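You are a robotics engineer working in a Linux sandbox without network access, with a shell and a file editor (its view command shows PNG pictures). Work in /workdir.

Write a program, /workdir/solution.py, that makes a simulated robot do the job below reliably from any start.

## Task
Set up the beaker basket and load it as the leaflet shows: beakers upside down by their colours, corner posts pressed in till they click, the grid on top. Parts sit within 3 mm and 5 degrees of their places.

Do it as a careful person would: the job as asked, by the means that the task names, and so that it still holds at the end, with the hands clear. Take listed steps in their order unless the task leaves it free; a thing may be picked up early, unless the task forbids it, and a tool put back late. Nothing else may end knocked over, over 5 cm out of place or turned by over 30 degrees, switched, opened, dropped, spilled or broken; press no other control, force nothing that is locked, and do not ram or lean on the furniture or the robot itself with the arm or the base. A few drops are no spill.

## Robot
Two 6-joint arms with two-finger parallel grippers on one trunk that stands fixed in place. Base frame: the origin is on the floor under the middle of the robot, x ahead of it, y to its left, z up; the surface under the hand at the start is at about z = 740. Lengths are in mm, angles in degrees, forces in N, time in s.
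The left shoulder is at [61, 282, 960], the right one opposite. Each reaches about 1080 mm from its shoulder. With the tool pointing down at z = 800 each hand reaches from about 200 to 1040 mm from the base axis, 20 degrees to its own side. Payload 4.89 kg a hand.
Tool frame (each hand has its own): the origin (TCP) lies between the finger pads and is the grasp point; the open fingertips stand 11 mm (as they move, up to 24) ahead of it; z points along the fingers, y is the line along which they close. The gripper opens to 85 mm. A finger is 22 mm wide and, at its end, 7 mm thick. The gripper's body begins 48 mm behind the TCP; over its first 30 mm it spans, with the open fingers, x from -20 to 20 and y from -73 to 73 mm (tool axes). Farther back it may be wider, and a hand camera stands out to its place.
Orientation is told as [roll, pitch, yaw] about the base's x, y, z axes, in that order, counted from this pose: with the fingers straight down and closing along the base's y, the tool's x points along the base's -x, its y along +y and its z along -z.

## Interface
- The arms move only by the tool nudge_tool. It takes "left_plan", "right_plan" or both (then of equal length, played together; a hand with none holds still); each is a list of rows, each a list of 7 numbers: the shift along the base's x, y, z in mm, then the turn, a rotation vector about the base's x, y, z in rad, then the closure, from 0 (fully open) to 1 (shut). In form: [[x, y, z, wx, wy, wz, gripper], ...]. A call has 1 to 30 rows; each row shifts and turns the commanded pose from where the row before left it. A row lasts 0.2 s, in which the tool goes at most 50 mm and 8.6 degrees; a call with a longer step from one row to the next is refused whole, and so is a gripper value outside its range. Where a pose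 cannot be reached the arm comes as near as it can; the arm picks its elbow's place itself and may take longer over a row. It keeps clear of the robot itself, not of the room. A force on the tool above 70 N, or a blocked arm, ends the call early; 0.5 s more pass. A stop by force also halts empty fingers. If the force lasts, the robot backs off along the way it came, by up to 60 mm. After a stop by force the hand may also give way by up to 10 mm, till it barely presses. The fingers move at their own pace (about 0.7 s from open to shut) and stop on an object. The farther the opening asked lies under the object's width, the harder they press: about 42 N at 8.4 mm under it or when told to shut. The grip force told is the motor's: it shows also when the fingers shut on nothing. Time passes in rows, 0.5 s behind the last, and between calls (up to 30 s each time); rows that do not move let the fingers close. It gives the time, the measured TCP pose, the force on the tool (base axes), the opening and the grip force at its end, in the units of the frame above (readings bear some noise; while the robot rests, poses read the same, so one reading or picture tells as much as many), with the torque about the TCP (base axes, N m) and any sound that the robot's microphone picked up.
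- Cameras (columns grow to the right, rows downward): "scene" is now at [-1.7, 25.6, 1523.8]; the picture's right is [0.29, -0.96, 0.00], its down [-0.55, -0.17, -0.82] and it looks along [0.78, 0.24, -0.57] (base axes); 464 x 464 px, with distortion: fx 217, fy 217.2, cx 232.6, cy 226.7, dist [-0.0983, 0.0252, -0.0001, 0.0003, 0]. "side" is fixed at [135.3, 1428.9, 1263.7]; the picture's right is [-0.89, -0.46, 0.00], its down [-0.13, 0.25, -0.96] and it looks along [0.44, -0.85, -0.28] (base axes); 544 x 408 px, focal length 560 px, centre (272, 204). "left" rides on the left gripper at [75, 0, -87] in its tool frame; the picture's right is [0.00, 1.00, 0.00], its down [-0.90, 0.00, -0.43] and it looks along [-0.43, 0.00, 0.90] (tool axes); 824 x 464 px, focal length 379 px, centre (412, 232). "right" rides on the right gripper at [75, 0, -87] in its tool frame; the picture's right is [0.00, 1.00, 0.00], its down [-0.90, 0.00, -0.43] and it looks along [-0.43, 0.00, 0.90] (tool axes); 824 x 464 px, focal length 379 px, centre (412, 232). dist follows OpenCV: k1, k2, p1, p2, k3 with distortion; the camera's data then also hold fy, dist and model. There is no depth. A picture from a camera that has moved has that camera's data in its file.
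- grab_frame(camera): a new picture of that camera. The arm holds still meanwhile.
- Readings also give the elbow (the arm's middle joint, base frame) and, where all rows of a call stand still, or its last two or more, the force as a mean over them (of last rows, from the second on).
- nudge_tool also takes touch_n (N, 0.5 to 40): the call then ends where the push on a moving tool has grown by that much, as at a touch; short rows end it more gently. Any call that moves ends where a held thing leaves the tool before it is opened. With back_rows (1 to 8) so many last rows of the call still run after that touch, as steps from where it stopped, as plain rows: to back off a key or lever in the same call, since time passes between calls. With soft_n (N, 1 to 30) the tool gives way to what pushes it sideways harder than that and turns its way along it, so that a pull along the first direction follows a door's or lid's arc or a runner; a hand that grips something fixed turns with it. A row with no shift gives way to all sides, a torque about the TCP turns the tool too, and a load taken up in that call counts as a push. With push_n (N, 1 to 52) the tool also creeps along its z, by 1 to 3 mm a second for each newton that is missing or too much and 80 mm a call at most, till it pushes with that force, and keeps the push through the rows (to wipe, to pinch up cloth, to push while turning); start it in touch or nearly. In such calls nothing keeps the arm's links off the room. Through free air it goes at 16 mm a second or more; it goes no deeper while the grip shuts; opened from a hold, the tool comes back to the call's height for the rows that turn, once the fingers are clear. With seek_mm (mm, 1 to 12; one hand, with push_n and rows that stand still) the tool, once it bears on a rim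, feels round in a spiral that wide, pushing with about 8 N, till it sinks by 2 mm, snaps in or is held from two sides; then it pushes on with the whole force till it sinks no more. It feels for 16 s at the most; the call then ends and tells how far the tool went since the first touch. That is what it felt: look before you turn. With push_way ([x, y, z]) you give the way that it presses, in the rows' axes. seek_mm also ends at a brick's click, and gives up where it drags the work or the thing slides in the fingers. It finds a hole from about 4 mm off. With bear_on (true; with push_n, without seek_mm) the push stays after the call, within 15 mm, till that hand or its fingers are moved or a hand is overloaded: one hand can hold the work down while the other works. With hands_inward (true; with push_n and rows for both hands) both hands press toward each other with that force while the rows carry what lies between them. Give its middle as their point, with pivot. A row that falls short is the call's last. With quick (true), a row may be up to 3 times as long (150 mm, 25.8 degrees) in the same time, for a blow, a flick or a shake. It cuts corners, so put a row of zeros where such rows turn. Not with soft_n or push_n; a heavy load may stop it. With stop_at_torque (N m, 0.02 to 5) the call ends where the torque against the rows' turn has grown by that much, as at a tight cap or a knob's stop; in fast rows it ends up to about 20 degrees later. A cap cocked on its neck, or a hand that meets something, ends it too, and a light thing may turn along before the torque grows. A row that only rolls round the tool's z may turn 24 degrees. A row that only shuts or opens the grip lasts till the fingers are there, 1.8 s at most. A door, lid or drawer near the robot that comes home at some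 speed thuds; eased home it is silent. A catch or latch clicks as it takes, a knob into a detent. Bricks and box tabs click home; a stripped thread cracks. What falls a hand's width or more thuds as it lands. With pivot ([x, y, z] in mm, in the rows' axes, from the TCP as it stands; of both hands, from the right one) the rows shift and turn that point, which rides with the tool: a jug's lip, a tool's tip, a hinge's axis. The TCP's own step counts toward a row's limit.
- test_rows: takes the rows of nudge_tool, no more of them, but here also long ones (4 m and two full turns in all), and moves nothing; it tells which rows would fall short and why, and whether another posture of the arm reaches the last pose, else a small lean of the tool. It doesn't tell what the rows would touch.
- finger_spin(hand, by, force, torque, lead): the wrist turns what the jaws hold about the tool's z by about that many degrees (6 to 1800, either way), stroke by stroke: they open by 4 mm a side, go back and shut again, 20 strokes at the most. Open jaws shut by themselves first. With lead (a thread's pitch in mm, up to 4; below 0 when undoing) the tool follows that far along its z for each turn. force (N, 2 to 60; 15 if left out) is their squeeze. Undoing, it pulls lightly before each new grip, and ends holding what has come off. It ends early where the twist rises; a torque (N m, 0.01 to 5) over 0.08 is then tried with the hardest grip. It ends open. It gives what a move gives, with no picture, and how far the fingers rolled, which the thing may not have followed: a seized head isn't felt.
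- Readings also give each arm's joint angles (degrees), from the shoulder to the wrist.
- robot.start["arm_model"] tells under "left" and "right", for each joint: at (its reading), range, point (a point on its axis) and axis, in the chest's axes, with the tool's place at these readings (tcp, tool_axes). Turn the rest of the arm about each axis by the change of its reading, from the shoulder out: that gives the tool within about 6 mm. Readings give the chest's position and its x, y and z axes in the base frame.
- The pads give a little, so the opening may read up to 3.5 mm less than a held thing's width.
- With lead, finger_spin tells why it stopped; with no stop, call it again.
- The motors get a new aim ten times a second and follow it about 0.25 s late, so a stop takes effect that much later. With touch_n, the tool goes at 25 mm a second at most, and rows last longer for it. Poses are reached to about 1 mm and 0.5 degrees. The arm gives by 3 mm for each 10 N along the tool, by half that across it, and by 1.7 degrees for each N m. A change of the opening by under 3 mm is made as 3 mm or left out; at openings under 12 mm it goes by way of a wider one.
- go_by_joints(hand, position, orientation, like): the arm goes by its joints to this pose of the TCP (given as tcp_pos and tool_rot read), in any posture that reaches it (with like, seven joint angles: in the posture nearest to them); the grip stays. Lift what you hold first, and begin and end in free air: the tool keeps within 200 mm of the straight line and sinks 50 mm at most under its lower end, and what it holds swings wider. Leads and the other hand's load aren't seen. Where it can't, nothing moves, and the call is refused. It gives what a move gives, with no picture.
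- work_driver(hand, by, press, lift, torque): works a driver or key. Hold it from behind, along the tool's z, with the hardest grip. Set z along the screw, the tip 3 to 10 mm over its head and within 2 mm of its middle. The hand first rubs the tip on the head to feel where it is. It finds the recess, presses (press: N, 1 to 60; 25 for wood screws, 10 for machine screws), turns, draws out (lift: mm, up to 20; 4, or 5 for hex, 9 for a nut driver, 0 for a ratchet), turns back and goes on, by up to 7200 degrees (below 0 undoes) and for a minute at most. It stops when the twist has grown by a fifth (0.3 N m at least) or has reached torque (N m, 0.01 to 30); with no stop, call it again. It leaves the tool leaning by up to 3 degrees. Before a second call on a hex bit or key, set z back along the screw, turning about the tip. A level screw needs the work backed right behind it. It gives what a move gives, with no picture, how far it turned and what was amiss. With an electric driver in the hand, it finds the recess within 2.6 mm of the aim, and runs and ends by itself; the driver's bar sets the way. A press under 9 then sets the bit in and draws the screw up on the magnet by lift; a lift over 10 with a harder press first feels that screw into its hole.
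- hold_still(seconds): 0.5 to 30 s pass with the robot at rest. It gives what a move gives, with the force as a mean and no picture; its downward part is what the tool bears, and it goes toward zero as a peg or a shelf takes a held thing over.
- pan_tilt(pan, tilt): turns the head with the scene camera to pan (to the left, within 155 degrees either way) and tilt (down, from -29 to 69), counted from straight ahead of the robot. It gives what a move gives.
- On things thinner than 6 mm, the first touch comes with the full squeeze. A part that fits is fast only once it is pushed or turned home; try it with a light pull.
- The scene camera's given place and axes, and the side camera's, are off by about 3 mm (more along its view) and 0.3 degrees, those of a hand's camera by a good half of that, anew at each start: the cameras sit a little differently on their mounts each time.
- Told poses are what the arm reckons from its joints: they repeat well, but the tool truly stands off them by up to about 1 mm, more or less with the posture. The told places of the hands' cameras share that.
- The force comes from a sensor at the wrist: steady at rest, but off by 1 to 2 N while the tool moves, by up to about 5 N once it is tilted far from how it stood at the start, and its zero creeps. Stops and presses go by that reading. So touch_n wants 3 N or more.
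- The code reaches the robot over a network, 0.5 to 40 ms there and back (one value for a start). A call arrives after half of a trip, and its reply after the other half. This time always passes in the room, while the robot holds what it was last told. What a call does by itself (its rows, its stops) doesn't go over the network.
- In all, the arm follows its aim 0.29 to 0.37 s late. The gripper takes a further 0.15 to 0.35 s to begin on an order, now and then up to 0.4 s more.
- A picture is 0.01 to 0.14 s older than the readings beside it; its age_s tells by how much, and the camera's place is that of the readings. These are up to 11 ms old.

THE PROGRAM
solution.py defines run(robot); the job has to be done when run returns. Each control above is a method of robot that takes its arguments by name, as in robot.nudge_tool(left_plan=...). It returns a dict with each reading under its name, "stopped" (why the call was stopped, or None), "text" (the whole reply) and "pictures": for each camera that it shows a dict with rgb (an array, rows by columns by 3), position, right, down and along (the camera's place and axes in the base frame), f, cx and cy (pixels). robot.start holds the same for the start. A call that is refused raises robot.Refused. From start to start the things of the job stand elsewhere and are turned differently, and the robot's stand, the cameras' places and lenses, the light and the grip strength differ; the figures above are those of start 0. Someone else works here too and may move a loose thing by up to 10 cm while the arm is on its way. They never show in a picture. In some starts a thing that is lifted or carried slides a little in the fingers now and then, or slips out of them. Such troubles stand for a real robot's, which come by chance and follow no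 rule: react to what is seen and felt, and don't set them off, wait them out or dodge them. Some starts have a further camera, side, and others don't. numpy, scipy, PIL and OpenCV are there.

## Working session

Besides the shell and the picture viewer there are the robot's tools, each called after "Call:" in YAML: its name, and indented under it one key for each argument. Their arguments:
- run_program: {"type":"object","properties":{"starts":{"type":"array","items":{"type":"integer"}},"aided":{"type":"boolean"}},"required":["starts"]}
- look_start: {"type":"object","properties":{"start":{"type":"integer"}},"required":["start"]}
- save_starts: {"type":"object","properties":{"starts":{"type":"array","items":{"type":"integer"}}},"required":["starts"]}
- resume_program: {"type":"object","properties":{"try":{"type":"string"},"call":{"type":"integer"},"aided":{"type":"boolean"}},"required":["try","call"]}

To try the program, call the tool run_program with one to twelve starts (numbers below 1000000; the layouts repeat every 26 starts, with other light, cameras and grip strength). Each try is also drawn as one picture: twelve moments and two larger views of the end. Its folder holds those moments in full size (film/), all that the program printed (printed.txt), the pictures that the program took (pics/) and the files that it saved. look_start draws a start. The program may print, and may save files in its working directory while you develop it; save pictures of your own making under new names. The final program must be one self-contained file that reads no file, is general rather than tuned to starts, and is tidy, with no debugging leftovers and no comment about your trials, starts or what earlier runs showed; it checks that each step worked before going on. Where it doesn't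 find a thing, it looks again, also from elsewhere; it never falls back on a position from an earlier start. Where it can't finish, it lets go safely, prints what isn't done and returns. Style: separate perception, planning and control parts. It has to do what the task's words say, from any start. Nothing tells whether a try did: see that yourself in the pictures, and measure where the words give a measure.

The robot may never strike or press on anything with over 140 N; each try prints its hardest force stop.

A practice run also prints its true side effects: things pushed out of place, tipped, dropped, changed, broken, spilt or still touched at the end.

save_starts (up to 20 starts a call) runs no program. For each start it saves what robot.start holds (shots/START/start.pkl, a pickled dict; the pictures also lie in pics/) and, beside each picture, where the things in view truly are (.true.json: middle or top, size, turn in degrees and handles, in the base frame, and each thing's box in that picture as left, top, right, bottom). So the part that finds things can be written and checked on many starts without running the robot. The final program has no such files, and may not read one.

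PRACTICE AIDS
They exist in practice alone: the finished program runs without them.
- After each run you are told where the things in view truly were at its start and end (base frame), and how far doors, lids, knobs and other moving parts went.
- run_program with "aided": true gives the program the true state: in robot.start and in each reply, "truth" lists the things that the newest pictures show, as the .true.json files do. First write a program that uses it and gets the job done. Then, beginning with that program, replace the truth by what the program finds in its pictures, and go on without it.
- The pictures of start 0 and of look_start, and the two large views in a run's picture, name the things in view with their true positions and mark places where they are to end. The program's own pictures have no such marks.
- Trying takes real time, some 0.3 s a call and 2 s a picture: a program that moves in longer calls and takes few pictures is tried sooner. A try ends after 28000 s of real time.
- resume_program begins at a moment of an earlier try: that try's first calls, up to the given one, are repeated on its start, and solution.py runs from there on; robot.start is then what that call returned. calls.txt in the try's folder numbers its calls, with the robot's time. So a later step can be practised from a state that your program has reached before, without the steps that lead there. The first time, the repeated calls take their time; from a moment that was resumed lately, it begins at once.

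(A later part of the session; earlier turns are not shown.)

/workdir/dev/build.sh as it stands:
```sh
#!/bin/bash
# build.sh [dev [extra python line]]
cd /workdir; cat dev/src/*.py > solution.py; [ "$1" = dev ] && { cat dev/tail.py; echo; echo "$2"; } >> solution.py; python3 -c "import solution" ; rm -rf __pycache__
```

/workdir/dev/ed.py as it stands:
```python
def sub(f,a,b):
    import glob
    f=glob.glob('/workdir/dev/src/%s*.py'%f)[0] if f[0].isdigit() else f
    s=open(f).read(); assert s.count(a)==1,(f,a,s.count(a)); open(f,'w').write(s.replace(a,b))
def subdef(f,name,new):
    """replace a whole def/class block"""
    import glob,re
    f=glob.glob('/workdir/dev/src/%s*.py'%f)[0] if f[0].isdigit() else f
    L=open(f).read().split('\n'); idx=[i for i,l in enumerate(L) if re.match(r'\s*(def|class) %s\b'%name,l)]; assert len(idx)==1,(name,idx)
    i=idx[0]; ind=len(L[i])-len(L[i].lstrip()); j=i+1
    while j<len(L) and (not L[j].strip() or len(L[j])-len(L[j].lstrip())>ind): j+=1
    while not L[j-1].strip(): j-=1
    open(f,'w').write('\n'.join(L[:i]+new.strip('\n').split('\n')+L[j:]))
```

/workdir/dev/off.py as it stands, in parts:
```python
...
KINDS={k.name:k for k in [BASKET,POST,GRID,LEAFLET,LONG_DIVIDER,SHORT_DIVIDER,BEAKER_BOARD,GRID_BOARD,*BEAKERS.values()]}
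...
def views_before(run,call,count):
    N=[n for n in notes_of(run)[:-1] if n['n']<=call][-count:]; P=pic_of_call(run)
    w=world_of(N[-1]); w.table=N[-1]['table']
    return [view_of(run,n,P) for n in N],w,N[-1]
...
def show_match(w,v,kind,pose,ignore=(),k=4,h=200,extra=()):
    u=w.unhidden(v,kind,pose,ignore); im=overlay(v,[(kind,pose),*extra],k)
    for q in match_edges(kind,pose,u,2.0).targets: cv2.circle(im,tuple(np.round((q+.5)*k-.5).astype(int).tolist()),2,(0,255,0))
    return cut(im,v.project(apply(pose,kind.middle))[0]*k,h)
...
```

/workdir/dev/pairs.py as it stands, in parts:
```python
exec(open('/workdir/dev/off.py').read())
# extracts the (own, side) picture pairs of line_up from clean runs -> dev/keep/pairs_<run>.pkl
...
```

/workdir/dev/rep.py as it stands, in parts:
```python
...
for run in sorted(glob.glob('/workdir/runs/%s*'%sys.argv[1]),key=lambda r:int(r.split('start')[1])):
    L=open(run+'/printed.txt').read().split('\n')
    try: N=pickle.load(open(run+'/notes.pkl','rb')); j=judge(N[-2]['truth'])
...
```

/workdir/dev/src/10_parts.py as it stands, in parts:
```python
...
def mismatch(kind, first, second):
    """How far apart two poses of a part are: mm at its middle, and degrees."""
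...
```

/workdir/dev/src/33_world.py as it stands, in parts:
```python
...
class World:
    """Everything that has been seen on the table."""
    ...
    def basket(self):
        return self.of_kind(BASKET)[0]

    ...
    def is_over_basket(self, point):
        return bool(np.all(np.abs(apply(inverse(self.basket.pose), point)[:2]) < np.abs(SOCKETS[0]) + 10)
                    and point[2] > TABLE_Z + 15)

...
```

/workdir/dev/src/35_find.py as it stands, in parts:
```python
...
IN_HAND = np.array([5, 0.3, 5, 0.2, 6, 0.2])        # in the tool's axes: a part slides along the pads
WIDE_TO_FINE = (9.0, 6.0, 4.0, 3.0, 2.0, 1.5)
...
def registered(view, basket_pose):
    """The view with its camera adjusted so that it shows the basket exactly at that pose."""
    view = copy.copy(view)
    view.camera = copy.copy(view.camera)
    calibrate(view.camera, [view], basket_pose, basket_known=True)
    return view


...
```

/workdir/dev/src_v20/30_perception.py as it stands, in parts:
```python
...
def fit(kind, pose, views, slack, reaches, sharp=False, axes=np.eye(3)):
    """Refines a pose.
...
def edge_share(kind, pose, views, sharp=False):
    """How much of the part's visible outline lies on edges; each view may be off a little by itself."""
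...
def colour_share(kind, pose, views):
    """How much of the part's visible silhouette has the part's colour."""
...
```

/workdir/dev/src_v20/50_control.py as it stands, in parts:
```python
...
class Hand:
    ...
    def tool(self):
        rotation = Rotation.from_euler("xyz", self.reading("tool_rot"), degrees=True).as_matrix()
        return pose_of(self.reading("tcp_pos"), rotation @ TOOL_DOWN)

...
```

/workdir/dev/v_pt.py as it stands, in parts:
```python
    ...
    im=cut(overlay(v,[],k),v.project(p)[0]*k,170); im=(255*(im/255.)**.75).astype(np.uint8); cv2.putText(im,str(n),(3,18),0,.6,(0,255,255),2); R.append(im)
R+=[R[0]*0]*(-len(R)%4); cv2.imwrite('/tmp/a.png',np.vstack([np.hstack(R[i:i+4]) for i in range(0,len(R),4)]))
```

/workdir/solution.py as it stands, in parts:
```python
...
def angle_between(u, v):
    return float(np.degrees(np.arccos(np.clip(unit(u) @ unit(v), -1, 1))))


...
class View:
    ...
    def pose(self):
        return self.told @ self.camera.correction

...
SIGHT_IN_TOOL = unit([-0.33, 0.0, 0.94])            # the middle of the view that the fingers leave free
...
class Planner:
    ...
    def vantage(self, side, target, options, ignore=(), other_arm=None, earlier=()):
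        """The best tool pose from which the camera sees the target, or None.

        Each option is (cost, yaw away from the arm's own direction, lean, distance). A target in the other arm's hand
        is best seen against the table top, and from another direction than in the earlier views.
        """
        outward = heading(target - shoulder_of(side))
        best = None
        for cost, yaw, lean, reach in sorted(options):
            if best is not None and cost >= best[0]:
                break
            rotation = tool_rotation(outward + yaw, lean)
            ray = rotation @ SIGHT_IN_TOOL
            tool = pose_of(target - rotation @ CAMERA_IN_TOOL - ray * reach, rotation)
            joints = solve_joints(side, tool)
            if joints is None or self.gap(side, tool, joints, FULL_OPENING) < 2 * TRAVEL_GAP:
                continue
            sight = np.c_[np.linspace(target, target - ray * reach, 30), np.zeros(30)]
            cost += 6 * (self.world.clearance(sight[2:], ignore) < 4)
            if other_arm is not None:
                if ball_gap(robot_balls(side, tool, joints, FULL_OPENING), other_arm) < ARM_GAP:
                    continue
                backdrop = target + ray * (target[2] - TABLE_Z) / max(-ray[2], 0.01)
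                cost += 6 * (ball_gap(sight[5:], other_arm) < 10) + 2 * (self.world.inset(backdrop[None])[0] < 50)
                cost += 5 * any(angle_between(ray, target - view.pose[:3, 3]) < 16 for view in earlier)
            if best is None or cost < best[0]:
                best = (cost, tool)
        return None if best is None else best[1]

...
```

```bash
cd /workdir; cp -r dev/src dev/src_v22; python3 dev/rep.py 022
```

```text
== 022_start106 long 1.0 short 0.7 juice 1.6 corne 0.7 hold- 1.5 | ['The basket is set up and loaded.']
     # DROP 156 red beaker [853.2, 4.9, 932.8] 
     odd juice beaker [891.0, -170.0, 774.0] yaw 41 tilt 95 seen 1 off 
     # DROP 419 corner post [675.2, 37.7, 899.8] 
    450 measure_hold UNCLEAR corner post (true-est -0.3 -0.0 0.1 y0.0 t0.1) 
== 022_start107 long 1.4 short 1.4 juice 1.4 corne 1.4 hold- 1.5 | ['The basket is set up and loaded.']
     # 134 ['stopped in row 4 (right hand): the held thing left the tool; the commanded pose is now the measured one'] 
     # DROP 162 red beaker [750.0, -208.7, 932.7] 
     # DROP 328 corner post [685.7, -212.3, 901.3] 
    367 measure_hold UNCLEAR corner post (true-est -0.8 -0.2 -0.5 y0.0 t-0.1) x2
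    451 is_still_there False d0.0 corner post q0.00 (true-est -11.0 52.1 0.0 y0.0 t-0.0) 
== 022_start108 long 0.0 short 0.0 juice 1.0 corne 1.0 hold- 1.1 | ['The basket is set up and loaded.']
     # DROP 156 red beaker [841.3, -43.6, 931.3] 
     odd juice beaker [854.0, -184.0, 773.0] yaw 16 tilt 95 seen 1 off 
     odd juice beaker [930.0, -237.0, 790.0] yaw 51 tilt 0 seen 7 off 
     # DROP 322 corner post [786.8, -81.5, 875.6] 
== 022_start109 long 1.4 short 0.8 juice 2.2 corne 1.3 hold- 1.1 | ['The basket is set up and loaded.']
     # 132 ['stopped in row 5 (left hand): the held thing left the tool; the commanded pose is now the measured one'] x2
     odd juice beaker [809.0, 67.0, 780.0] yaw -180 tilt 74 seen 1 off x2
     # DROP 230 red beaker [769.2, -228.4, 930.7] 
     # DROP 373 corner post [666.0, -289.1, 874.1] 
    440 measure_hold UNCLEAR corner post (true-est 0.1 0.2 -0.1 y0.0 t0.0) x4
== 022_start110 long 0.0 short 1.7 juice 1.7 corne 1.0 hold- 1.1 | ['The basket is set up and loaded.']
     # DROP 337 corner post [683.5, -74.6, 901.6] 
== 022_start111 long 1.4 short 1.1 juice 1.4 corne 1.0 hold- 1.1 | ['The basket is set up and loaded.']
     # DROP 134 blue beaker [793.1, -104.1, 934.1] 
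     odd juice beaker [784.0, -348.0, 788.0] yaw 55 tilt 15 seen 1 off 
    242 locate right False red beaker q0.19 (true-est 15.2 -76.0 -0.5 y0.0 t-0.0) 
    263 next_move NONE 
     # DROP 324 corner post [639.0, -341.7, 876.5] 
    462 measure_hold UNCLEAR corner post (true-est 0.3 0.6 0.8 y0.0 t0.9) x3
== 022_start112 long 1.0 short 0.0 juice 1.4 corne 1.4 hold- 0.5 | ['The basket is set up and loaded.']
     # DROP 156 red beaker [859.0, -118.3, 935.2] 
     odd juice beaker [1002.0, -215.0, 787.0] yaw -153 tilt 11 seen 1 off 
     # DROP 301 corner post [689.9, -269.8, 875.5] 
    334 measure_hold UNCLEAR corner post (true-est -0.1 0.3 0.3 y0.0 t-0.1) 
== 022_start141 long 1.0 short 1.1 juice 1.4 corne 1.7 hold- 0.5 | ['The basket is set up and loaded.']
    307 measure_hold UNCLEAR corner post (true-est -0.1 -0.8 -0.1 y0.0 t-0.2) 
```

```bash
cd /workdir; cat > /tmp/t.py <<'E'
exec(open('/workdir/dev/off.py').read())
import re
tiles=[]
for run in sorted(glob.glob('/workdir/runs/022*')):
    for m in re.finditer(r'^(\d+) measure_hold UNCLEAR',open(run+'/printed.txt').read(),re.M):
        (side,own),w,n=views_before(run,int(m[1]),2); _,k,hold,tool=n['load']; kind=KINDS[k]
        if w.is_over_basket(tool[:3,3]): side=registered(side,w.basket.pose)
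        before=tool@hold; after=fit(kind,before,[side],IN_HAND,(14.0,)+WIDE_TO_FINE,axes=tool[:3,:3])
        print(run[-3:],m[1],[(round(edge_share(kind,p,[v]),2),round(colour_share(kind,p,[v]),2)) for v in (side,own) for p in (before,after)],np.round(mismatch(kind,before,after),1))
        tiles.append(show_match(World(),side,kind,after,k=3,h=130))
tiles+= [tiles[0]*0]*(-len(tiles)%6)
cv2.imwrite('/tmp/a.png',np.vstack([np.hstack(tiles[i:i+6]) for i in range(0,len(tiles),6)]))
E
OMP_NUM_THREADS=1 python3 /tmp/t.py
```

```text
106 450 [(0.04, 1.0), (0.2, 1.0), (0.44, 0.98), (0.4, 0.98)] [2.3 0.6]
107 367 [(0.12, 1.0), (0.16, 0.99), (0.74, 0.97), (0.98, 0.95)] [2.  0.2]
107 370 [(0.61, 0.95), (0.62, 0.93), (0.62, 0.97), (0.33, 0.89)] [1.2 4.3]
109 440 [(0.0, 0.71), (0.0, 0.71), (0.91, 0.91), (0.91, 0.91)] [0. 0.]
109 548 [(0.4, 0.56), (0.28, 0.64), (0.73, 0.94), (0.67, 0.94)] [0.7 0.5]
109 551 [(0.24, 0.67), (0.24, 0.67), (0.75, 0.94), (0.75, 0.94)] [0. 0.]
109 554 [(0.24, 0.8), (0.24, 0.8), (0.8, 0.93), (0.8, 0.93)] [0. 0.]
111 462 [(0.12, 0.22), (0.08, 0.23), (0.55, 0.92), (0.55, 0.93)] [2.1 2. ]
111 465 [(0.2, 0.31), (0.2, 0.31), (0.55, 0.93), (0.55, 0.93)] [0. 0.]
111 468 [(0.16, 0.31), (0.16, 0.31), (0.52, 0.92), (0.52, 0.92)] [0. 0.]
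112 334 [(0.74, 0.73), (0.86, 0.73), (0.81, 0.94), (0.19, 0.86)] [1.5 2.1]
141 307 [(0.32, 0.85), (0.08, 0.86), (0.8, 0.89), (0.48, 0.86)] [4.4 1.1]
```

View /tmp/a.png

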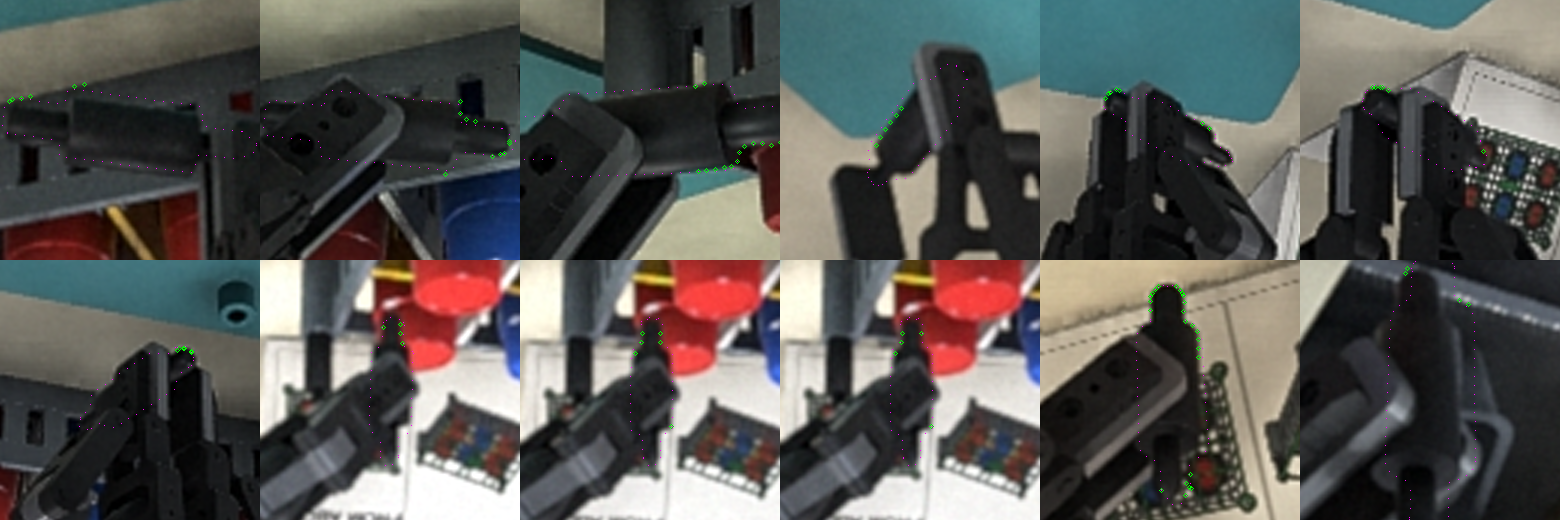

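```bash
cd /workdir; cat > /tmp/e.py <<'E'
exec(open('/workdir/dev/ed.py').read())
sub('40','''                cost += 5 * any(angle_between(ray, target - view.pose[:3, 3]) < 16 for view in earlier)
''','')
sub('40','''            ray = rotation @ SIGHT_IN_TOOL
''','''            ray = rotation @ SIGHT_IN_TOOL
            if any(angle_between(ray, target - view.pose[:3, 3]) < 16 for view in earlier):
                continue
''')
sub('40','''        """The best tool pose from which the camera sees the target, or None.

        Each option is (cost, yaw away from the arm's own direction, lean, distance). A target in the other arm's hand
        is best seen against the table top, and from another direction than in the earlier views.
''','''        """The best tool pose from which the camera sees the target, otherwise than in the earlier views; or None.

        Each option is (cost, yaw away from the arm's own direction, lean, distance). A target in the other arm's hand
        is best seen against the table top.
''')
E
python3 /tmp/e.py; dev/build.sh; awk 'length>120' solution.py; wc -l solution.py; rm -rf dev/src_v22; cp -r dev/src dev/src_v23; df -h /workdir | tail -1
```

```text
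2356 solution.py
/dev/vda        252G  4.7G   77G   6% /
```

Call:
run_program:
  starts: [113,114,116,118,119,120,121,122,123,124,125,126]

```text
start 113: the program ran to its end; ended at 1174 s after 517 calls; force stops 0; side effects: none; picture: runs/023_start113/film.png
truly, at the start (base frame, mm): beaker basket middle [771.0, 172.0, 772.0], turned -87.0 degrees; long divider middle [695.0, 479.0, 776.0], turned -85.0 degrees; short divider middle [635.0, 473.0, 776.0], turned -85.0 degrees; short divider middle [636.0, -161.0, 776.0], turned -85.0 degrees; juice beaker middle [887.0, -141.0, 790.0], turned -85.0 degrees; juice beaker middle [778.0, -35.0, 790.0], turned -26.0 degrees; juice beaker middle [775.0, -271.0, 790.0], turned 58.0 degrees; juice beaker middle [894.0, -232.0, 790.0], turned -85.0 degrees; juice beaker middle [795.0, -148.0, 790.0], turned -85.0 degrees; juice beaker middle [872.0, -20.0, 790.0], turned 113.0 degrees; hold-down grid middle [835.0, 492.0, 770.0], turned -85.0 degrees; corner post middle [681.0, 12.0, 749.0], turned -46.0 degrees; corner post middle [667.0, -109.0, 757.0], turned -19.0 degrees; corner post middle [723.0, -147.0, 757.0], turned 63.0 degrees; corner post middle [622.0, -265.0, 757.0], turned 97.0 degrees; beaker basket beaker board middle [770.0, -150.0, 752.0], turned -85.0 degrees
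truly, at the end (base frame, mm): beaker basket middle [771.0, 174.0, 772.0], turned -87.0 degrees; long divider middle [771.0, 174.0, 776.0], turned 93.0 degrees; short divider middle [769.0, 212.0, 776.0], turned -177.0 degrees; short divider middle [773.0, 136.0, 776.0], turned 3.0 degrees; juice beaker middle [736.0, 97.0, 790.0], turned -52.0 degrees; juice beaker middle [809.0, 176.0, 790.0], turned -43.0 degrees; juice beaker middle [805.0, 252.0, 790.0], turned 145.0 degrees; juice beaker middle [729.0, 248.0, 790.0], turned -39.0 degrees; juice beaker middle [732.0, 173.0, 790.0], turned -43.0 degrees; juice beaker middle [812.0, 101.0, 790.0], turned 137.0 degrees; hold-down grid middle [771.0, 175.0, 852.0], turned 93.0 degrees; corner post middle [861.0, 55.0, 822.0], turned -115.0 degrees; corner post middle [850.0, 301.0, 822.0], turned 84.0 degrees; corner post middle [680.0, 293.0, 822.0], turned 50.0 degrees; corner post middle [691.0, 47.0, 822.0], turned -25.0 degrees; beaker basket grid board middle [770.0, 486.0, 752.0], turned -85.0 degrees
Trouble: the left hand fell short of its aim.
Trouble: the left hand fell short of its aim.
The basket is set up and loaded.

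start 114: the program ran to its end; ended at 1068 s after 462 calls; force stops 0; side effects: none; picture: runs/023_start114/film.png
truly, at the start (base frame, mm): beaker basket middle [869.0, 306.0, 772.0], turned -90.0 degrees; long divider middle [741.0, 620.0, 776.0], turned -90.0 degrees; short divider middle [681.0, 620.0, 776.0], turned -90.0 degrees; short divider middle [687.0, 14.0, 776.0], turned -93.0 degrees; juice beaker middle [938.0, 2.0, 790.0], turned -93.0 degrees; juice beaker middle [846.0, 121.0, 790.0], turned -171.0 degrees; juice beaker middle [832.0, -149.0, 788.0], turned 124.0 degrees; juice beaker middle [934.0, -90.0, 790.0], turned -93.0 degrees; juice beaker middle [847.0, 6.0, 790.0], turned -93.0 degrees; juice beaker middle [961.0, 95.0, 790.0], turned 93.0 degrees; hold-down grid middle [883.0, 647.0, 770.0], turned 98.0 degrees; corner post middle [725.0, 133.0, 757.0], turned 94.0 degrees; corner post middle [766.0, 2.0, 757.0], turned -84.0 degrees; corner post middle [756.0, -49.0, 757.0], turned 76.0 degrees; corner post middle [695.0, -150.0, 750.0], turned 40.0 degrees; beaker basket beaker board middle [822.0, 7.0, 752.0], turned -93.0 degrees
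truly, at the end (base frame, mm): beaker basket middle [869.0, 307.0, 772.0], turned -90.0 degrees; long divider middle [869.0, 308.0, 776.0], turned -90.0 degrees; short divider middle [868.0, 346.0, 776.0], turned -180.0 degrees; short divider middle [869.0, 269.0, 776.0], turned 0.0 degrees; juice beaker middle [907.0, 382.0, 790.0], turned -32.0 degrees; juice beaker middle [831.0, 307.0, 790.0], turned -159.0 degrees; juice beaker middle [831.0, 383.0, 790.0], turned -155.0 degrees; juice beaker middle [831.0, 232.0, 790.0], turned -58.0 degrees; juice beaker middle [907.0, 308.0, 790.0], turned -24.0 degrees; juice beaker middle [907.0, 232.0, 790.0], turned 60.0 degrees; hold-down grid middle [869.0, 307.0, 852.0], turned 90.0 degrees; corner post middle [954.0, 430.0, 822.0], turned 142.0 degrees; corner post middle [784.0, 431.0, 822.0], turned 48.0 degrees; corner post middle [783.0, 185.0, 822.0], turned -155.0 degrees; corner post middle [953.0, 184.0, 822.0], turned -96.0 degrees
The basket is set up and loaded.

start 116: the program ran to its end; ended at 1149 s after 496 calls; force stops 0; side effects: none; picture: runs/023_start116/film.png
truly, at the start (base frame, mm): beaker basket middle [838.0, 221.0, 772.0], turned -177.0 degrees; long divider middle [736.0, 489.0, 776.0], turned -86.0 degrees; short divider middle [676.0, 485.0, 776.0], turned -86.0 degrees; short divider middle [684.0, -69.0, 776.0], turned -95.0 degrees; juice beaker middle [961.0, -94.0, 790.0], turned 13.0 degrees; juice beaker middle [851.0, 9.0, 790.0], turned -95.0 degrees; juice beaker middle [812.0, -219.0, 790.0], turned -153.0 degrees; juice beaker middle [951.0, -207.0, 790.0], turned -52.0 degrees; juice beaker middle [843.0, -83.0, 790.0], turned -95.0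 degrees; juice beaker middle [952.0, 38.0, 790.0], turned -81.0 degrees; hold-down grid middle [876.0, 499.0, 770.0], turned -86.0 degrees; corner post middle [791.0, 26.0, 757.0], turned -51.0 degrees; corner post middle [794.0, -81.0, 757.0], turned 7.0 degrees; corner post middle [766.0, -118.0, 757.0], turned -20.0 degrees; corner post middle [747.0, -236.0, 750.0], turned 150.0 degrees; beaker basket beaker board middle [818.0, -81.0, 752.0], turned -95.0 degrees
truly, at the end (base frame, mm): beaker basket middle [839.0, 221.0, 772.0], turned -177.0 degrees; long divider middle [840.0, 222.0, 776.0], turned -177.0 degrees; short divider middle [802.0, 220.0, 776.0], turned 93.0 degrees; short divider middle [877.0, 224.0, 776.0], turned -87.0 degrees; juice beaker middle [761.0, 256.0, 790.0], turned 52.0 degrees; juice beaker middle [841.0, 184.0, 790.0], turned 6.0 degrees; juice beaker middle [913.0, 263.0, 790.0], turned -69.0 degrees; juice beaker middle [765.0, 180.0, 790.0], turned -7.0 degrees; juice beaker middle [837.0, 258.0, 790.0], turned -27.0 degrees; juice beaker middle [917.0, 187.0, 790.0], turned -19.0 degrees; hold-down grid middle [840.0, 222.0, 852.0], turned -177.0 degrees; corner post middle [958.0, 312.0, 822.0], turned 168.0 degrees; corner post middle [712.0, 300.0, 822.0], turned -133.0 degrees; corner post middle [720.0, 130.0, 822.0], turned -98.0 degrees; corner post middle [966.0, 143.0, 822.0], turned 123.0 degrees
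The basket is set up and loaded.

start 118: the program ran to its end; ended at 976 s after 443 calls; force stops 0; side effects: none; picture: runs/023_start118/film.png
truly, at the start (base frame, mm): beaker basket middle [814.0, 169.0, 772.0], turned 173.0 degrees; long divider middle [742.0, 468.0, 776.0], turned -92.0 degrees; short divider middle [682.0, 470.0, 776.0], turned -92.0 degrees; short divider middle [685.0, -145.0, 776.0], turned -90.0 degrees; juice beaker middle [937.0, -145.0, 790.0], turned -90.0 degrees; juice beaker middle [845.0, -53.0, 790.0], turned -90.0 degrees; juice beaker middle [845.0, -237.0, 790.0], turned -90.0 degrees; juice beaker middle [933.0, -259.0, 790.0], turned 67.0 degrees; juice beaker middle [845.0, -145.0, 790.0], turned -90.0 degrees; juice beaker middle [945.0, -44.0, 790.0], turned 11.0 degrees; hold-down grid middle [915.0, 496.0, 767.0], turned 174.0 degrees; corner post middle [790.0, -67.0, 757.0], turned -9.0 degrees; corner post middle [791.0, -120.0, 757.0], turned 23.0 degrees; corner post middle [781.0, -183.0, 757.0], turned -107.0 degrees; corner post middle [695.0, -335.0, 749.0], turned 96.0 degrees; beaker basket beaker board middle [820.0, -145.0, 752.0], turned -90.0 degrees
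truly, at the end (base frame, mm): beaker basket middle [814.0, 166.0, 772.0], turned 174.0 degrees; long divider middle [814.0, 166.0, 776.0], turned 174.0 degrees; short divider middle [776.0, 170.0, 776.0], turned 84.0 degrees; short divider middle [852.0, 162.0, 776.0], turned -96.0 degrees; juice beaker middle [744.0, 212.0, 790.0], turned -69.0 degrees; juice beaker middle [811.0, 128.0, 790.0], turned -67.0 degrees; juice beaker middle [735.0, 136.0, 790.0], turned -60.0 degrees; juice beaker middle [894.0, 195.0, 790.0], turned 97.0 degrees; juice beaker middle [819.0, 203.0, 790.0], turned -59.0 degrees; juice beaker middle [886.0, 119.0, 790.0], turned 29.0 degrees; hold-down grid middle [814.0, 166.0, 852.0], turned 174.0 degrees; corner post middle [946.0, 237.0, 822.0], turned 140.0 degrees; corner post middle [701.0, 265.0, 822.0], turned -162.0 degrees; corner post middle [683.0, 96.0, 822.0], turned -123.0 degrees; corner post middle [927.0, 68.0, 822.0], turned -28.0 degrees
The basket is set up and loaded.

start 119: the program ran to its end; ended at 1050 s after 480 calls; force stops 0; side effects: none; picture: runs/023_start119/film.png
truly, at the start (base frame, mm): beaker basket middle [793.0, 164.0, 772.0], turned -167.0 degrees; long divider middle [752.0, 474.0, 776.0], turned -93.0 degrees; short divider middle [692.0, 476.0, 776.0], turned -93.0 degrees; short divider middle [685.0, -145.0, 776.0], turned -90.0 degrees; juice beaker middle [937.0, -145.0, 790.0], turned -90.0 degrees; juice beaker middle [845.0, -53.0, 790.0], turned -90.0 degrees; juice beaker middle [815.0, -256.0, 790.0], turned -135.0 degrees; juice beaker middle [937.0, -237.0, 790.0], turned -90.0 degrees; juice beaker middle [845.0, -145.0, 790.0], turned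 -90.0 degrees; juice beaker middle [937.0, -53.0, 790.0], turned -90.0 degrees; hold-down grid middle [893.0, 467.0, 770.0], turned -93.0 degrees; corner post middle [788.0, -24.0, 757.0], turned 67.0 degrees; corner post middle [785.0, -147.0, 757.0], turned -51.0 degrees; corner post middle [776.0, -185.0, 757.0], turned -35.0 degrees; corner post middle [692.0, -282.0, 757.0], turned -21.0 degrees; beaker basket grid board middle [827.0, 470.0, 752.0], turned -93.0 degrees
truly, at the end (base frame, mm): beaker basket middle [793.0, 164.0, 772.0], turned -167.0 degrees; long divider middle [793.0, 165.0, 776.0], turned -167.0 degrees; short divider middle [756.0, 157.0, 776.0], turned 103.0 degrees; short divider middle [830.0, 173.0, 776.0], turned -77.0 degrees; juice beaker middle [728.0, 110.0, 790.0], turned -41.0 degrees; juice beaker middle [784.0, 202.0, 790.0], turned -109.0 degrees; juice beaker middle [710.0, 184.0, 790.0], turned -78.0 degrees; juice beaker middle [859.0, 218.0, 790.0], turned -40.0 degrees; juice beaker middle [802.0, 127.0, 790.0], turned -38.0 degrees; juice beaker middle [875.0, 144.0, 790.0], turned -68.0 degrees; hold-down grid middle [893.0, 467.0, 770.0], turned -93.0 degrees; corner post middle [788.0, -24.0, 757.0], turned 67.0 degrees; corner post middle [785.0, -147.0, 757.0], turned -51.0 degrees; corner post middle [776.0, -193.0, 757.0], turned -20.0 degrees; corner post middle [932.0, 109.0, 822.0], turned -157.0 degrees
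Trouble: the left hand fell short of its aim.
Trouble: the fingers met something on their way to the corner post.
Trouble: the fingers met something on their way to the corner post.
Trouble: the fingers met something on their way to the corner post.
Trouble: the fingers met something on their way to the corner post.
Trouble: the fingers met something on their way to the corner post.
Trouble: the fingers met something on their way to the corner post.
Trouble: the fingers met something on their way to the corner post.
Not done: corner post, corner post, corner post, hold-down grid.

start 120: the program ran to its end; ended at 1143 s after 495 calls; force stops 0; side effects: none; picture: runs/023_start120/film.png
truly, at the start (base frame, mm): beaker basket middle [845.0, 260.0, 772.0], turned -90.0 degrees; long divider middle [748.0, 558.0, 776.0], turned -91.0 degrees; short divider middle [688.0, 560.0, 776.0], turned -91.0 degrees; short divider middle [685.0, -45.0, 776.0], turned -90.0 degrees; juice beaker middle [969.0, -47.0, 790.0], turned 86.0 degrees; juice beaker middle [860.0, 75.0, 790.0], turned -89.0 degrees; juice beaker middle [827.0, -166.0, 790.0], turned -153.0 degrees; juice beaker middle [1006.0, -135.0, 787.0], turned -147.0 degrees; juice beaker middle [845.0, -45.0, 790.0], turned -90.0 degrees; juice beaker middle [940.0, 80.0, 790.0], turned 4.0 degrees; hold-down grid middle [889.0, 556.0, 770.0], turned -91.0 degrees; corner post middle [707.0, 111.0, 750.0], turned 106.0 degrees; corner post middle [757.0, 18.0, 757.0], turned 38.0 degrees; corner post middle [777.0, -68.0, 757.0], turned 42.0 degrees; corner post middle [778.0, -270.0, 749.0], turned 120.0 degrees; beaker basket beaker board middle [820.0, -45.0, 752.0], turned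 -90.0 degrees
truly, at the end (base frame, mm): beaker basket middle [845.0, 260.0, 772.0], turned -90.0 degrees; long divider middle [845.0, 261.0, 776.0], turned 90.0 degrees; short divider middle [844.0, 298.0, 776.0], turned -180.0 degrees; short divider middle [845.0, 222.0, 776.0], turned 1.0 degrees; juice beaker middle [884.0, 184.0, 790.0], turned 121.0 degrees; juice beaker middle [807.0, 259.0, 790.0], turned -69.0 degrees; juice beaker middle [807.0, 184.0, 790.0], turned -113.0 degrees; juice beaker middle [807.0, 337.0, 790.0], turned -86.0 degrees; juice beaker middle [883.0, 261.0, 790.0], turned -112.0 degrees; juice beaker middle [882.0, 337.0, 790.0], turned 72.0 degrees; hold-down grid middle [845.0, 260.0, 852.0], turned 90.0 degrees; corner post middle [759.0, 383.0, 822.0], turned 29.0 degrees; corner post middle [929.0, 384.0, 822.0], turned 108.0 degrees; corner post middle [761.0, 137.0, 822.0], turned -166.0 degrees; corner post middle [931.0, 138.0, 822.0], turned -6.0 degrees
The basket is set up and loaded.

start 121: the program ran to its end; ended at 992 s after 456 calls; force stops 0; side effects: none; picture: runs/023_start121/film.png
truly, at the start (base frame, mm): beaker basket middle [823.0, 156.0, 772.0], turned -84.0 degrees; long divider middle [742.0, 466.0, 776.0], turned -82.0 degrees; short divider middle [682.0, 458.0, 776.0], turned -82.0 degrees; short divider middle [688.0, -149.0, 776.0], turned -92.0 degrees; juice beaker middle [940.0, -156.0, 790.0], turned -92.0 degrees; juice beaker middle [851.0, -62.0, 790.0], turned -92.0 degrees; juice beaker middle [842.0, -264.0, 790.0], turned 144.0 degrees; juice beaker middle [932.0, -265.0, 790.0], turned 84.0 degrees; juice beaker middle [848.0, -154.0, 790.0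], turned -92.0 degrees; juice beaker middle [943.0, -64.0, 790.0], turned -92.0 degrees; hold-down grid middle [882.0, 484.0, 770.0], turned -82.0 degrees; corner post middle [783.0, -92.0, 757.0], turned 47.0 degrees; corner post middle [789.0, -155.0, 757.0], turned 61.0 degrees; corner post middle [728.0, -230.0, 757.0], turned 83.0 degrees; corner post middle [658.0, -334.0, 749.0], turned 71.0 degrees
truly, at the end (base frame, mm): beaker basket middle [824.0, 156.0, 772.0], turned -85.0 degrees; long divider middle [824.0, 156.0, 776.0], turned 95.0 degrees; short divider middle [820.0, 194.0, 776.0], turned -175.0 degrees; short divider middle [828.0, 118.0, 776.0], turned 5.0 degrees; juice beaker middle [794.0, 77.0, 790.0], turned -55.0 degrees; juice beaker middle [787.0, 152.0, 790.0], turned -59.0 degrees; juice beaker middle [855.0, 236.0, 790.0], turned -162.0 degrees; juice beaker middle [870.0, 85.0, 790.0], turned 126.0 degrees; juice beaker middle [863.0, 159.0, 790.0], turned -95.0 degrees; juice beaker middle [780.0, 228.0, 790.0], turned -55.0 degrees; hold-down grid middle [825.0, 156.0, 852.0], turned 95.0 degrees; corner post middle [751.0, 26.0, 822.0], turned -173.0 degrees; corner post middle [898.0, 287.0, 822.0], turned 89.0 degrees; corner post middle [728.0, 271.0, 822.0], turned 38.0 degrees; corner post middle [920.0, 42.0, 822.0], turned 129.0 degrees
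The basket is set up and loaded.

start 122: the program ran to its end; ended at 1086 s after 472 calls; force stops 0; side effects: none; picture: runs/023_start122/film.png
truly, at the start (base frame, mm): beaker basket middle [794.0, 170.0, 772.0], turned -90.0 degrees; long divider middle [691.0, 480.0, 776.0], turned -89.0 degrees; short divider middle [631.0, 479.0, 776.0], turned -89.0 degrees; short divider middle [639.0, -161.0, 776.0], turned -87.0 degrees; juice beaker middle [894.0, -161.0, 790.0], turned 13.0 degrees; juice beaker middle [794.0, -60.0, 790.0], turned -87.0 degrees; juice beaker middle [804.0, -244.0, 790.0], turned -87.0 degrees; juice beaker middle [903.0, -254.0, 790.0], turned 36.0 degrees; juice beaker middle [799.0, -152.0, 790.0], turned -87.0 degrees; juice beaker middle [883.0, -73.0, 790.0], turned -140.0 degrees; hold-down grid middle [820.0, 524.0, 770.0], turned -90.0 degrees; corner post middle [731.0, -81.0, 757.0], turned 72.0 degrees; corner post middle [681.0, -169.0, 757.0], turned 75.0 degrees; corner post middle [732.0, -209.0, 757.0], turned -71.0 degrees; corner post middle [621.0, -231.0, 757.0], turned 8.0 degrees; beaker basket beaker board middle [774.0, -154.0, 752.0], turned -87.0 degrees
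truly, at the end (base frame, mm): beaker basket middle [794.0, 169.0, 772.0], turned -90.0 degrees; long divider middle [794.0, 169.0, 776.0], turned 91.0 degrees; short divider middle [793.0, 207.0, 776.0], turned -179.0 degrees; short divider middle [795.0, 131.0, 776.0], turned 1.0 degrees; juice beaker middle [756.0, 246.0, 790.0], turned 51.0 degrees; juice beaker middle [756.0, 170.0, 790.0], turned -54.0 degrees; juice beaker middle [832.0, 94.0, 790.0], turned -43.0 degrees; juice beaker middle [757.0, 94.0, 790.0], turned 83.0 degrees; juice beaker middle [833.0, 169.0, 790.0], turned -104.0 degrees; juice beaker middle [832.0, 246.0, 790.0], turned -167.0 degrees; hold-down grid middle [794.0, 170.0, 852.0], turned 90.0 degrees; corner post middle [880.0, 47.0, 822.0], turned -133.0 degrees; corner post middle [710.0, 46.0, 822.0], turned -167.0 degrees; corner post middle [878.0, 293.0, 822.0], turned 39.0 degrees; corner post middle [708.0, 292.0, 822.0], turned 24.0 degrees; beaker basket grid board middle [766.0, 481.0, 752.0], turned -89.0 degrees
The basket is set up and loaded.

start 123: the program ran to its end; ended at 1195 s after 519 calls; force stops 0; side effects: none; picture: runs/023_start123/film.png
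truly, at the start (base frame, mm): beaker basket middle [780.0, 149.0, 772.0], turned -93.0 degrees; long divider middle [694.0, 458.0, 776.0], turned -86.0 degrees; short divider middle [634.0, 454.0, 776.0], turned -86.0 degrees; short divider middle [636.0, -156.0, 776.0], turned -93.0 degrees; juice beaker middle [887.0, -169.0, 790.0], turned -93.0 degrees; juice beaker middle [800.0, -72.0, 790.0], turned -93.0 degrees; juice beaker middle [791.0, -275.0, 790.0], turned 87.0 degrees; juice beaker middle [883.0, -261.0, 790.0], turned -93.0 degrees; juice beaker middle [795.0, -164.0, 790.0], turned -93.0 degrees; juice beaker middle [892.0, -77.0, 790.0], turned -93.0 degrees; hold-down grid middle [867.0, 527.0, 768.0], turned -177.0 degrees; corner post middle [634.0, -55.0, 757.0], turned -2.0 degrees; corner post middle [669.0, -115.0, 757.0], turned -37.0 degrees; corner post middle [732.0, -188.0, 757.0], turned -7.0 degrees; corner post middle [721.0, -260.0, 757.0], turned 44.0 degrees; beaker basket grid board middle [768.0, 463.0, 752.0], turned -86.0 degrees
truly, at the end (base frame, mm): beaker basket middle [780.0, 149.0, 772.0], turned -93.0 degrees; long divider middle [780.0, 149.0, 776.0], turned 87.0 degrees; short divider middle [782.0, 187.0, 776.0], turned 177.0 degrees; short divider middle [778.0, 111.0, 776.0], turned -3.0 degrees; juice beaker middle [814.0, 71.0, 790.0], turned -66.0 degrees; juice beaker middle [742.0, 151.0, 790.0], turned -74.0 degrees; juice beaker middle [746.0, 227.0, 790.0], turned 123.0 degrees; juice beaker middle [739.0, 75.0, 790.0], turned -55.0 degrees; juice beaker middle [818.0, 147.0, 790.0], turned -114.0 degrees; juice beaker middle [822.0, 223.0, 790.0], turned -121.0 degrees; hold-down grid middle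 [780.0, 149.0, 852.0], turned 87.0 degrees; corner post middle [859.0, 22.0, 822.0], turned 87.0 degrees; corner post middle [701.0, 276.0, 822.0], turned 13.0 degrees; corner post middle [871.0, 267.0, 822.0], turned 60.0 degrees; corner post middle [689.0, 30.0, 822.0], turned -164.0 degrees; beaker basket grid board middle [768.0, 463.0, 752.0], turned -86.0 degrees
The basket is set up and loaded.

start 124: the program ran to its end; ended at 1147 s after 499 calls; force stops 0; side effects: none; picture: runs/023_start124/film.png
truly, at the start (base frame, mm): beaker basket middle [799.0, 164.0, 772.0], turned -9.0 degrees; long divider middle [691.0, 454.0, 776.0], turned -83.0 degrees; short divider middle [631.0, 446.0, 776.0], turned -83.0 degrees; short divider middle [635.0, -145.0, 776.0], turned -90.0 degrees; juice beaker middle [887.0, -145.0, 790.0], turned -90.0 degrees; juice beaker middle [745.0, -27.0, 790.0], turned 118.0 degrees; juice beaker middle [763.0, -239.0, 790.0], turned 60.0 degrees; juice beaker middle [931.0, -258.0, 790.0], turned -79.0 degrees; juice beaker middle [795.0, -145.0, 790.0], turned -90.0 degrees; juice beaker middle [887.0, -53.0, 790.0], turned -90.0 degrees; hold-down grid middle [855.0, 530.0, 768.0], turned 97.0 degrees; corner post middle [683.0, -42.0, 757.0], turned -8.0 degrees; corner post middle [703.0, -146.0, 757.0], turned 51.0 degrees; corner post middle [673.0, -185.0, 757.0], turned -36.0 degrees; corner post middle [695.0, -280.0, 757.0], turned 71.0 degrees; beaker basket beaker board middle [770.0, -145.0, 752.0], turned -90.0 degrees
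truly, at the end (base frame, mm): beaker basket middle [799.0, 163.0, 772.0], turned -9.0 degrees; long divider middle [800.0, 163.0, 776.0], turned 171.0 degrees; short divider middle [762.0, 169.0, 776.0], turned 81.0 degrees; short divider middle [837.0, 157.0, 776.0], turned -99.0 degrees; juice beaker middle [718.0, 138.0, 790.0], turned -63.0 degrees; juice beaker middle [806.0, 201.0, 790.0], turned 177.0 degrees; juice beaker middle [868.0, 113.0, 790.0], turned 97.0 degrees; juice beaker middle [880.0, 188.0, 790.0], turned -47.0 degrees; juice beaker middle [793.0, 125.0, 790.0], turned -68.0 degrees; juice beaker middle [730.0, 213.0, 790.0], turned -73.0 degrees; hold-down grid middle [800.0, 163.0, 852.0], turned -9.0 degrees; corner post middle [664.0, 99.0, 822.0], turned 9.0 degrees; corner post middle [691.0, 267.0, 822.0], turned 11.0 degrees; corner post middle [934.0, 228.0, 822.0], turned 84.0 degrees; corner post middle [907.0, 60.0, 822.0], turned 167.0 degrees; beaker basket grid board middle [765.0, 464.0, 752.0], turned -83.0 degrees
The basket is set up and loaded.

start 125: the program ran to its end; ended at 1279 s after 565 calls; force stops 0; side effects: none; picture: runs/023_start125/film.png
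truly, at the start (base frame, mm): beaker basket middle [796.0, 219.0, 772.0], turned -85.0 degrees; long divider middle [691.0, 540.0, 776.0], turned -91.0 degrees; short divider middle [631.0, 541.0, 776.0], turned -91.0 degrees; short divider middle [635.0, -95.0, 776.0], turned -90.0 degrees; juice beaker middle [887.0, -95.0, 790.0], turned -90.0 degrees; juice beaker middle [795.0, -3.0, 790.0], turned -90.0 degrees; juice beaker middle [846.0, -216.0, 790.0], turned -1.0 degrees; juice beaker middle [955.0, -179.0, 787.0], turned -25.0 degrees; juice beaker middle [795.0, -95.0, 790.0], turned -90.0 degrees; juice beaker middle [879.0, -22.0, 790.0], turned -87.0 degrees; hold-down grid middle [832.0, 538.0, 770.0], turned -91.0 degrees; corner post middle [683.0, 85.0, 749.0], turned -109.0 degrees; corner post middle [691.0, -93.0, 757.0], turned 57.0 degrees; corner post middle [672.0, -138.0, 757.0], turned 2.0 degrees; corner post middle [702.0, -200.0, 783.0], turned -90.0 degrees; beaker basket grid board middle [766.0, 539.0, 752.0], turned -91.0 degrees
truly, at the end (base frame, mm): beaker basket middle [796.0, 220.0, 772.0], turned -85.0 degrees; long divider middle [796.0, 221.0, 776.0], turned 95.0 degrees; short divider middle [792.0, 258.0, 776.0], turned -175.0 degrees; short divider middle [800.0, 182.0, 776.0], turned 5.0 degrees; juice beaker middle [752.0, 293.0, 790.0], turned -24.0 degrees; juice beaker middle [835.0, 224.0, 790.0], turned -108.0 degrees; juice beaker middle [765.0, 142.0, 790.0], turned 40.0 degrees; juice beaker middle [841.0, 148.0, 790.0], turned 23.0 degrees; juice beaker middle [759.0, 217.0, 790.0], turned -94.0 degrees; juice beaker middle [828.0, 299.0, 790.0], turned -20.0 degrees; hold-down grid middle [797.0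, 220.0, 852.0], turned 95.0 degrees; corner post middle [700.0, 335.0, 822.0], turned -99.0 degrees; corner post middle [892.0, 106.0, 822.0], turned -131.0 degrees; corner post middle [870.0, 350.0, 822.0], turned -160.0 degrees; beaker basket grid board middle [766.0, 539.0, 752.0], turned -91.0 degrees
Trouble: the part slipped out of the fingers.
Trouble: the left hand fell short of its aim.
The basket is set up and loaded.

start 126: the program ran to its end; ended at 984 s after 444 calls; force stops 0; side effects: none; picture: runs/023_start126/film.png
truly, at the start (base frame, mm): beaker basket middle [762.0, 313.0, 772.0], turned 162.0 degrees; long divider middle [692.0, 628.0, 776.0], turned -86.0 degrees; short divider middle [632.0, 624.0, 776.0], turned -86.0 degrees; short divider middle [635.0, 5.0, 776.0], turned -90.0 degrees; juice beaker middle [887.0, 5.0, 790.0], turned -90.0 degrees; juice beaker middle [761.0, 96.0, 790.0], turned 53.0 degrees; juice beaker middle [799.0, -132.0, 790.0], turned 85.0 degrees; juice beaker middle [925.0, -88.0, 790.0], turned 82.0 degrees; juice beaker middle [795.0, 5.0, 790.0], turned -90.0 degrees; juice beaker middle [916.0, 109.0, 790.0], turned 88.0 degrees; hold-down grid middle [832.0, 637.0, 770.0], turned -86.0 degrees; corner post middle [647.0, 107.0, 757.0], turned -43.0 degrees; corner post middle [729.0, 29.0, 757.0], turned -50.0 degrees; corner post middle [673.0, -55.0, 757.0], turned -17.0 degrees; corner post middle [610.0, -205.0, 749.0], turned -119.0 degrees; beaker basket grid board middle [767.0, 633.0, 752.0], turned -86.0 degrees
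truly, at the end (base frame, mm): beaker basket middle [762.0, 313.0, 772.0], turned 162.0 degrees; long divider middle [762.0, 313.0, 776.0], turned 162.0 degrees; short divider middle [799.0, 301.0, 776.0], turned -108.0 degrees; short divider middle [726.0, 325.0, 776.0], turned 73.0 degrees; juice beaker middle [679.0, 300.0, 790.0], turned -43.0 degrees; juice beaker middle [773.0, 349.0, 790.0], turned 86.0 degrees; juice beaker middle [823.0, 254.0, 790.0], turned 133.0 degrees; juice beaker middle [701.0, 372.0, 790.0], turned 128.0 degrees; juice beaker middle [750.0, 277.0, 790.0], turned -50.0 degrees; juice beaker middle [846.0, 326.0, 790.0], turned 126.0 degrees; hold-down grid middle [761.0, 314.0, 852.0], turned 162.0 degrees; corner post middle [671.0, 431.0, 822.0], turned -157.0 degrees; corner post middle [905.0, 357.0, 822.0], turned 70.0 degrees; corner post middle [619.0, 269.0, 822.0], turned -122.0 degrees; corner post middle [853.0, 195.0, 822.0], turned -21.0 degrees; beaker basket grid board middle [767.0, 633.0, 752.0], turned -86.0 degrees
The basket is set up and loaded.
```

```bash
cd /workdir; ls runs/023_start119/pics | wc -l; cat dev/keep.sh; for r in 119 125 113; do dev/keep.sh 023_start$r; done; ls dev/keep; cat dev/v_seq.py dev/v_pt.py; diff <(cat dev/src/*.py) solution.py && echo same
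```

```text
352
#!/bin/bash
# keep.sh run... : copies of the pictures outside runs/
cd /workdir; mkdir -p dev/keep; for r in "$@"; do cp -r runs/$r/pics dev/keep/$r; done
019_start89
019_start91
020_start102
020_start115
023_start113
023_start119
023_start125
pairs_020_start100.pkl
pairs_020_start101.pkl
pairs_020_start102.pkl
pairs_020_start103.pkl
pairs_020_start104.pkl
pairs_020_start105.pkl
pairs_020_start115.pkl
pairs_020_start117.pkl
pairs_020_start96.pkl
pairs_020_start97.pkl
pairs_020_start98.pkl
pairs_020_start99.pkl
w102.pkl
exec(open('/workdir/dev/off.py').read())
# run lo hi [scale]: montage of the pictures of these calls (works for clean builds)
run='/workdir/runs/'+sys.argv[1]; lo,hi=int(sys.argv[2]),int(sys.argv[3]); k=float(sys.argv[4]) if len(sys.argv)>4 else .3
R=[]
for n,f in pic_of_call(run).items():
    if lo<=n<=hi:
        p=util.load(f); Rm=np.array([p[x] for x in('right','down','along')]).T
        tool=pose_of(p['position'],Rm)@inverse(pose_of((75,0,-87),CAM_R))
        if k==0: print(n,f[-9:-8],tool[:3,3].round(0).astype(int).tolist(),end='; '); continue
        im=cv2.resize(p['rgb'][:,:,::-1],None,fx=k,fy=k,interpolation=cv2.INTER_AREA); cv2.putText(im,'%d %s'%(n,'L' if 'left' in f[-10:] else 'R'),(3,14),0,.5,(0,255,255),2); R.append(im)
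if R:
    c=int(1500/R[0].shape[1]); R+=[R[0]*0]*(-len(R)%c); cv2.imwrite('/tmp/a.png',np.vstack([np.hstack(R[i:i+c]) for i in range(0,len(R),c)]))
exec(open('/workdir/dev/off.py').read())
# run x y z halfwidth call...: crops about a point (works for clean builds)
run='/workdir/runs/'+sys.argv[1]; p=np.array(sys.argv[2:5],float); hw=float(sys.argv[5]); P=pic_of_call(run); R=[]
for n in map(int,sys.argv[6:]):
    v=pic_view(P[n],Camera()); k=min(7,170/(hw*v.scale_at(p)))
    im=cut(overlay(v,[],k),v.project(p)[0]*k,170); im=(255*(im/255.)**.75).astype(np.uint8); cv2.putText(im,str(n),(3,18),0,.6,(0,255,255),2); R.append(im)
R+=[R[0]*0]*(-len(R)%4); cv2.imwrite('/tmp/a.png',np.vstack([np.hstack(R[i:i+4]) for i in range(0,len(R),4)]))
same
```

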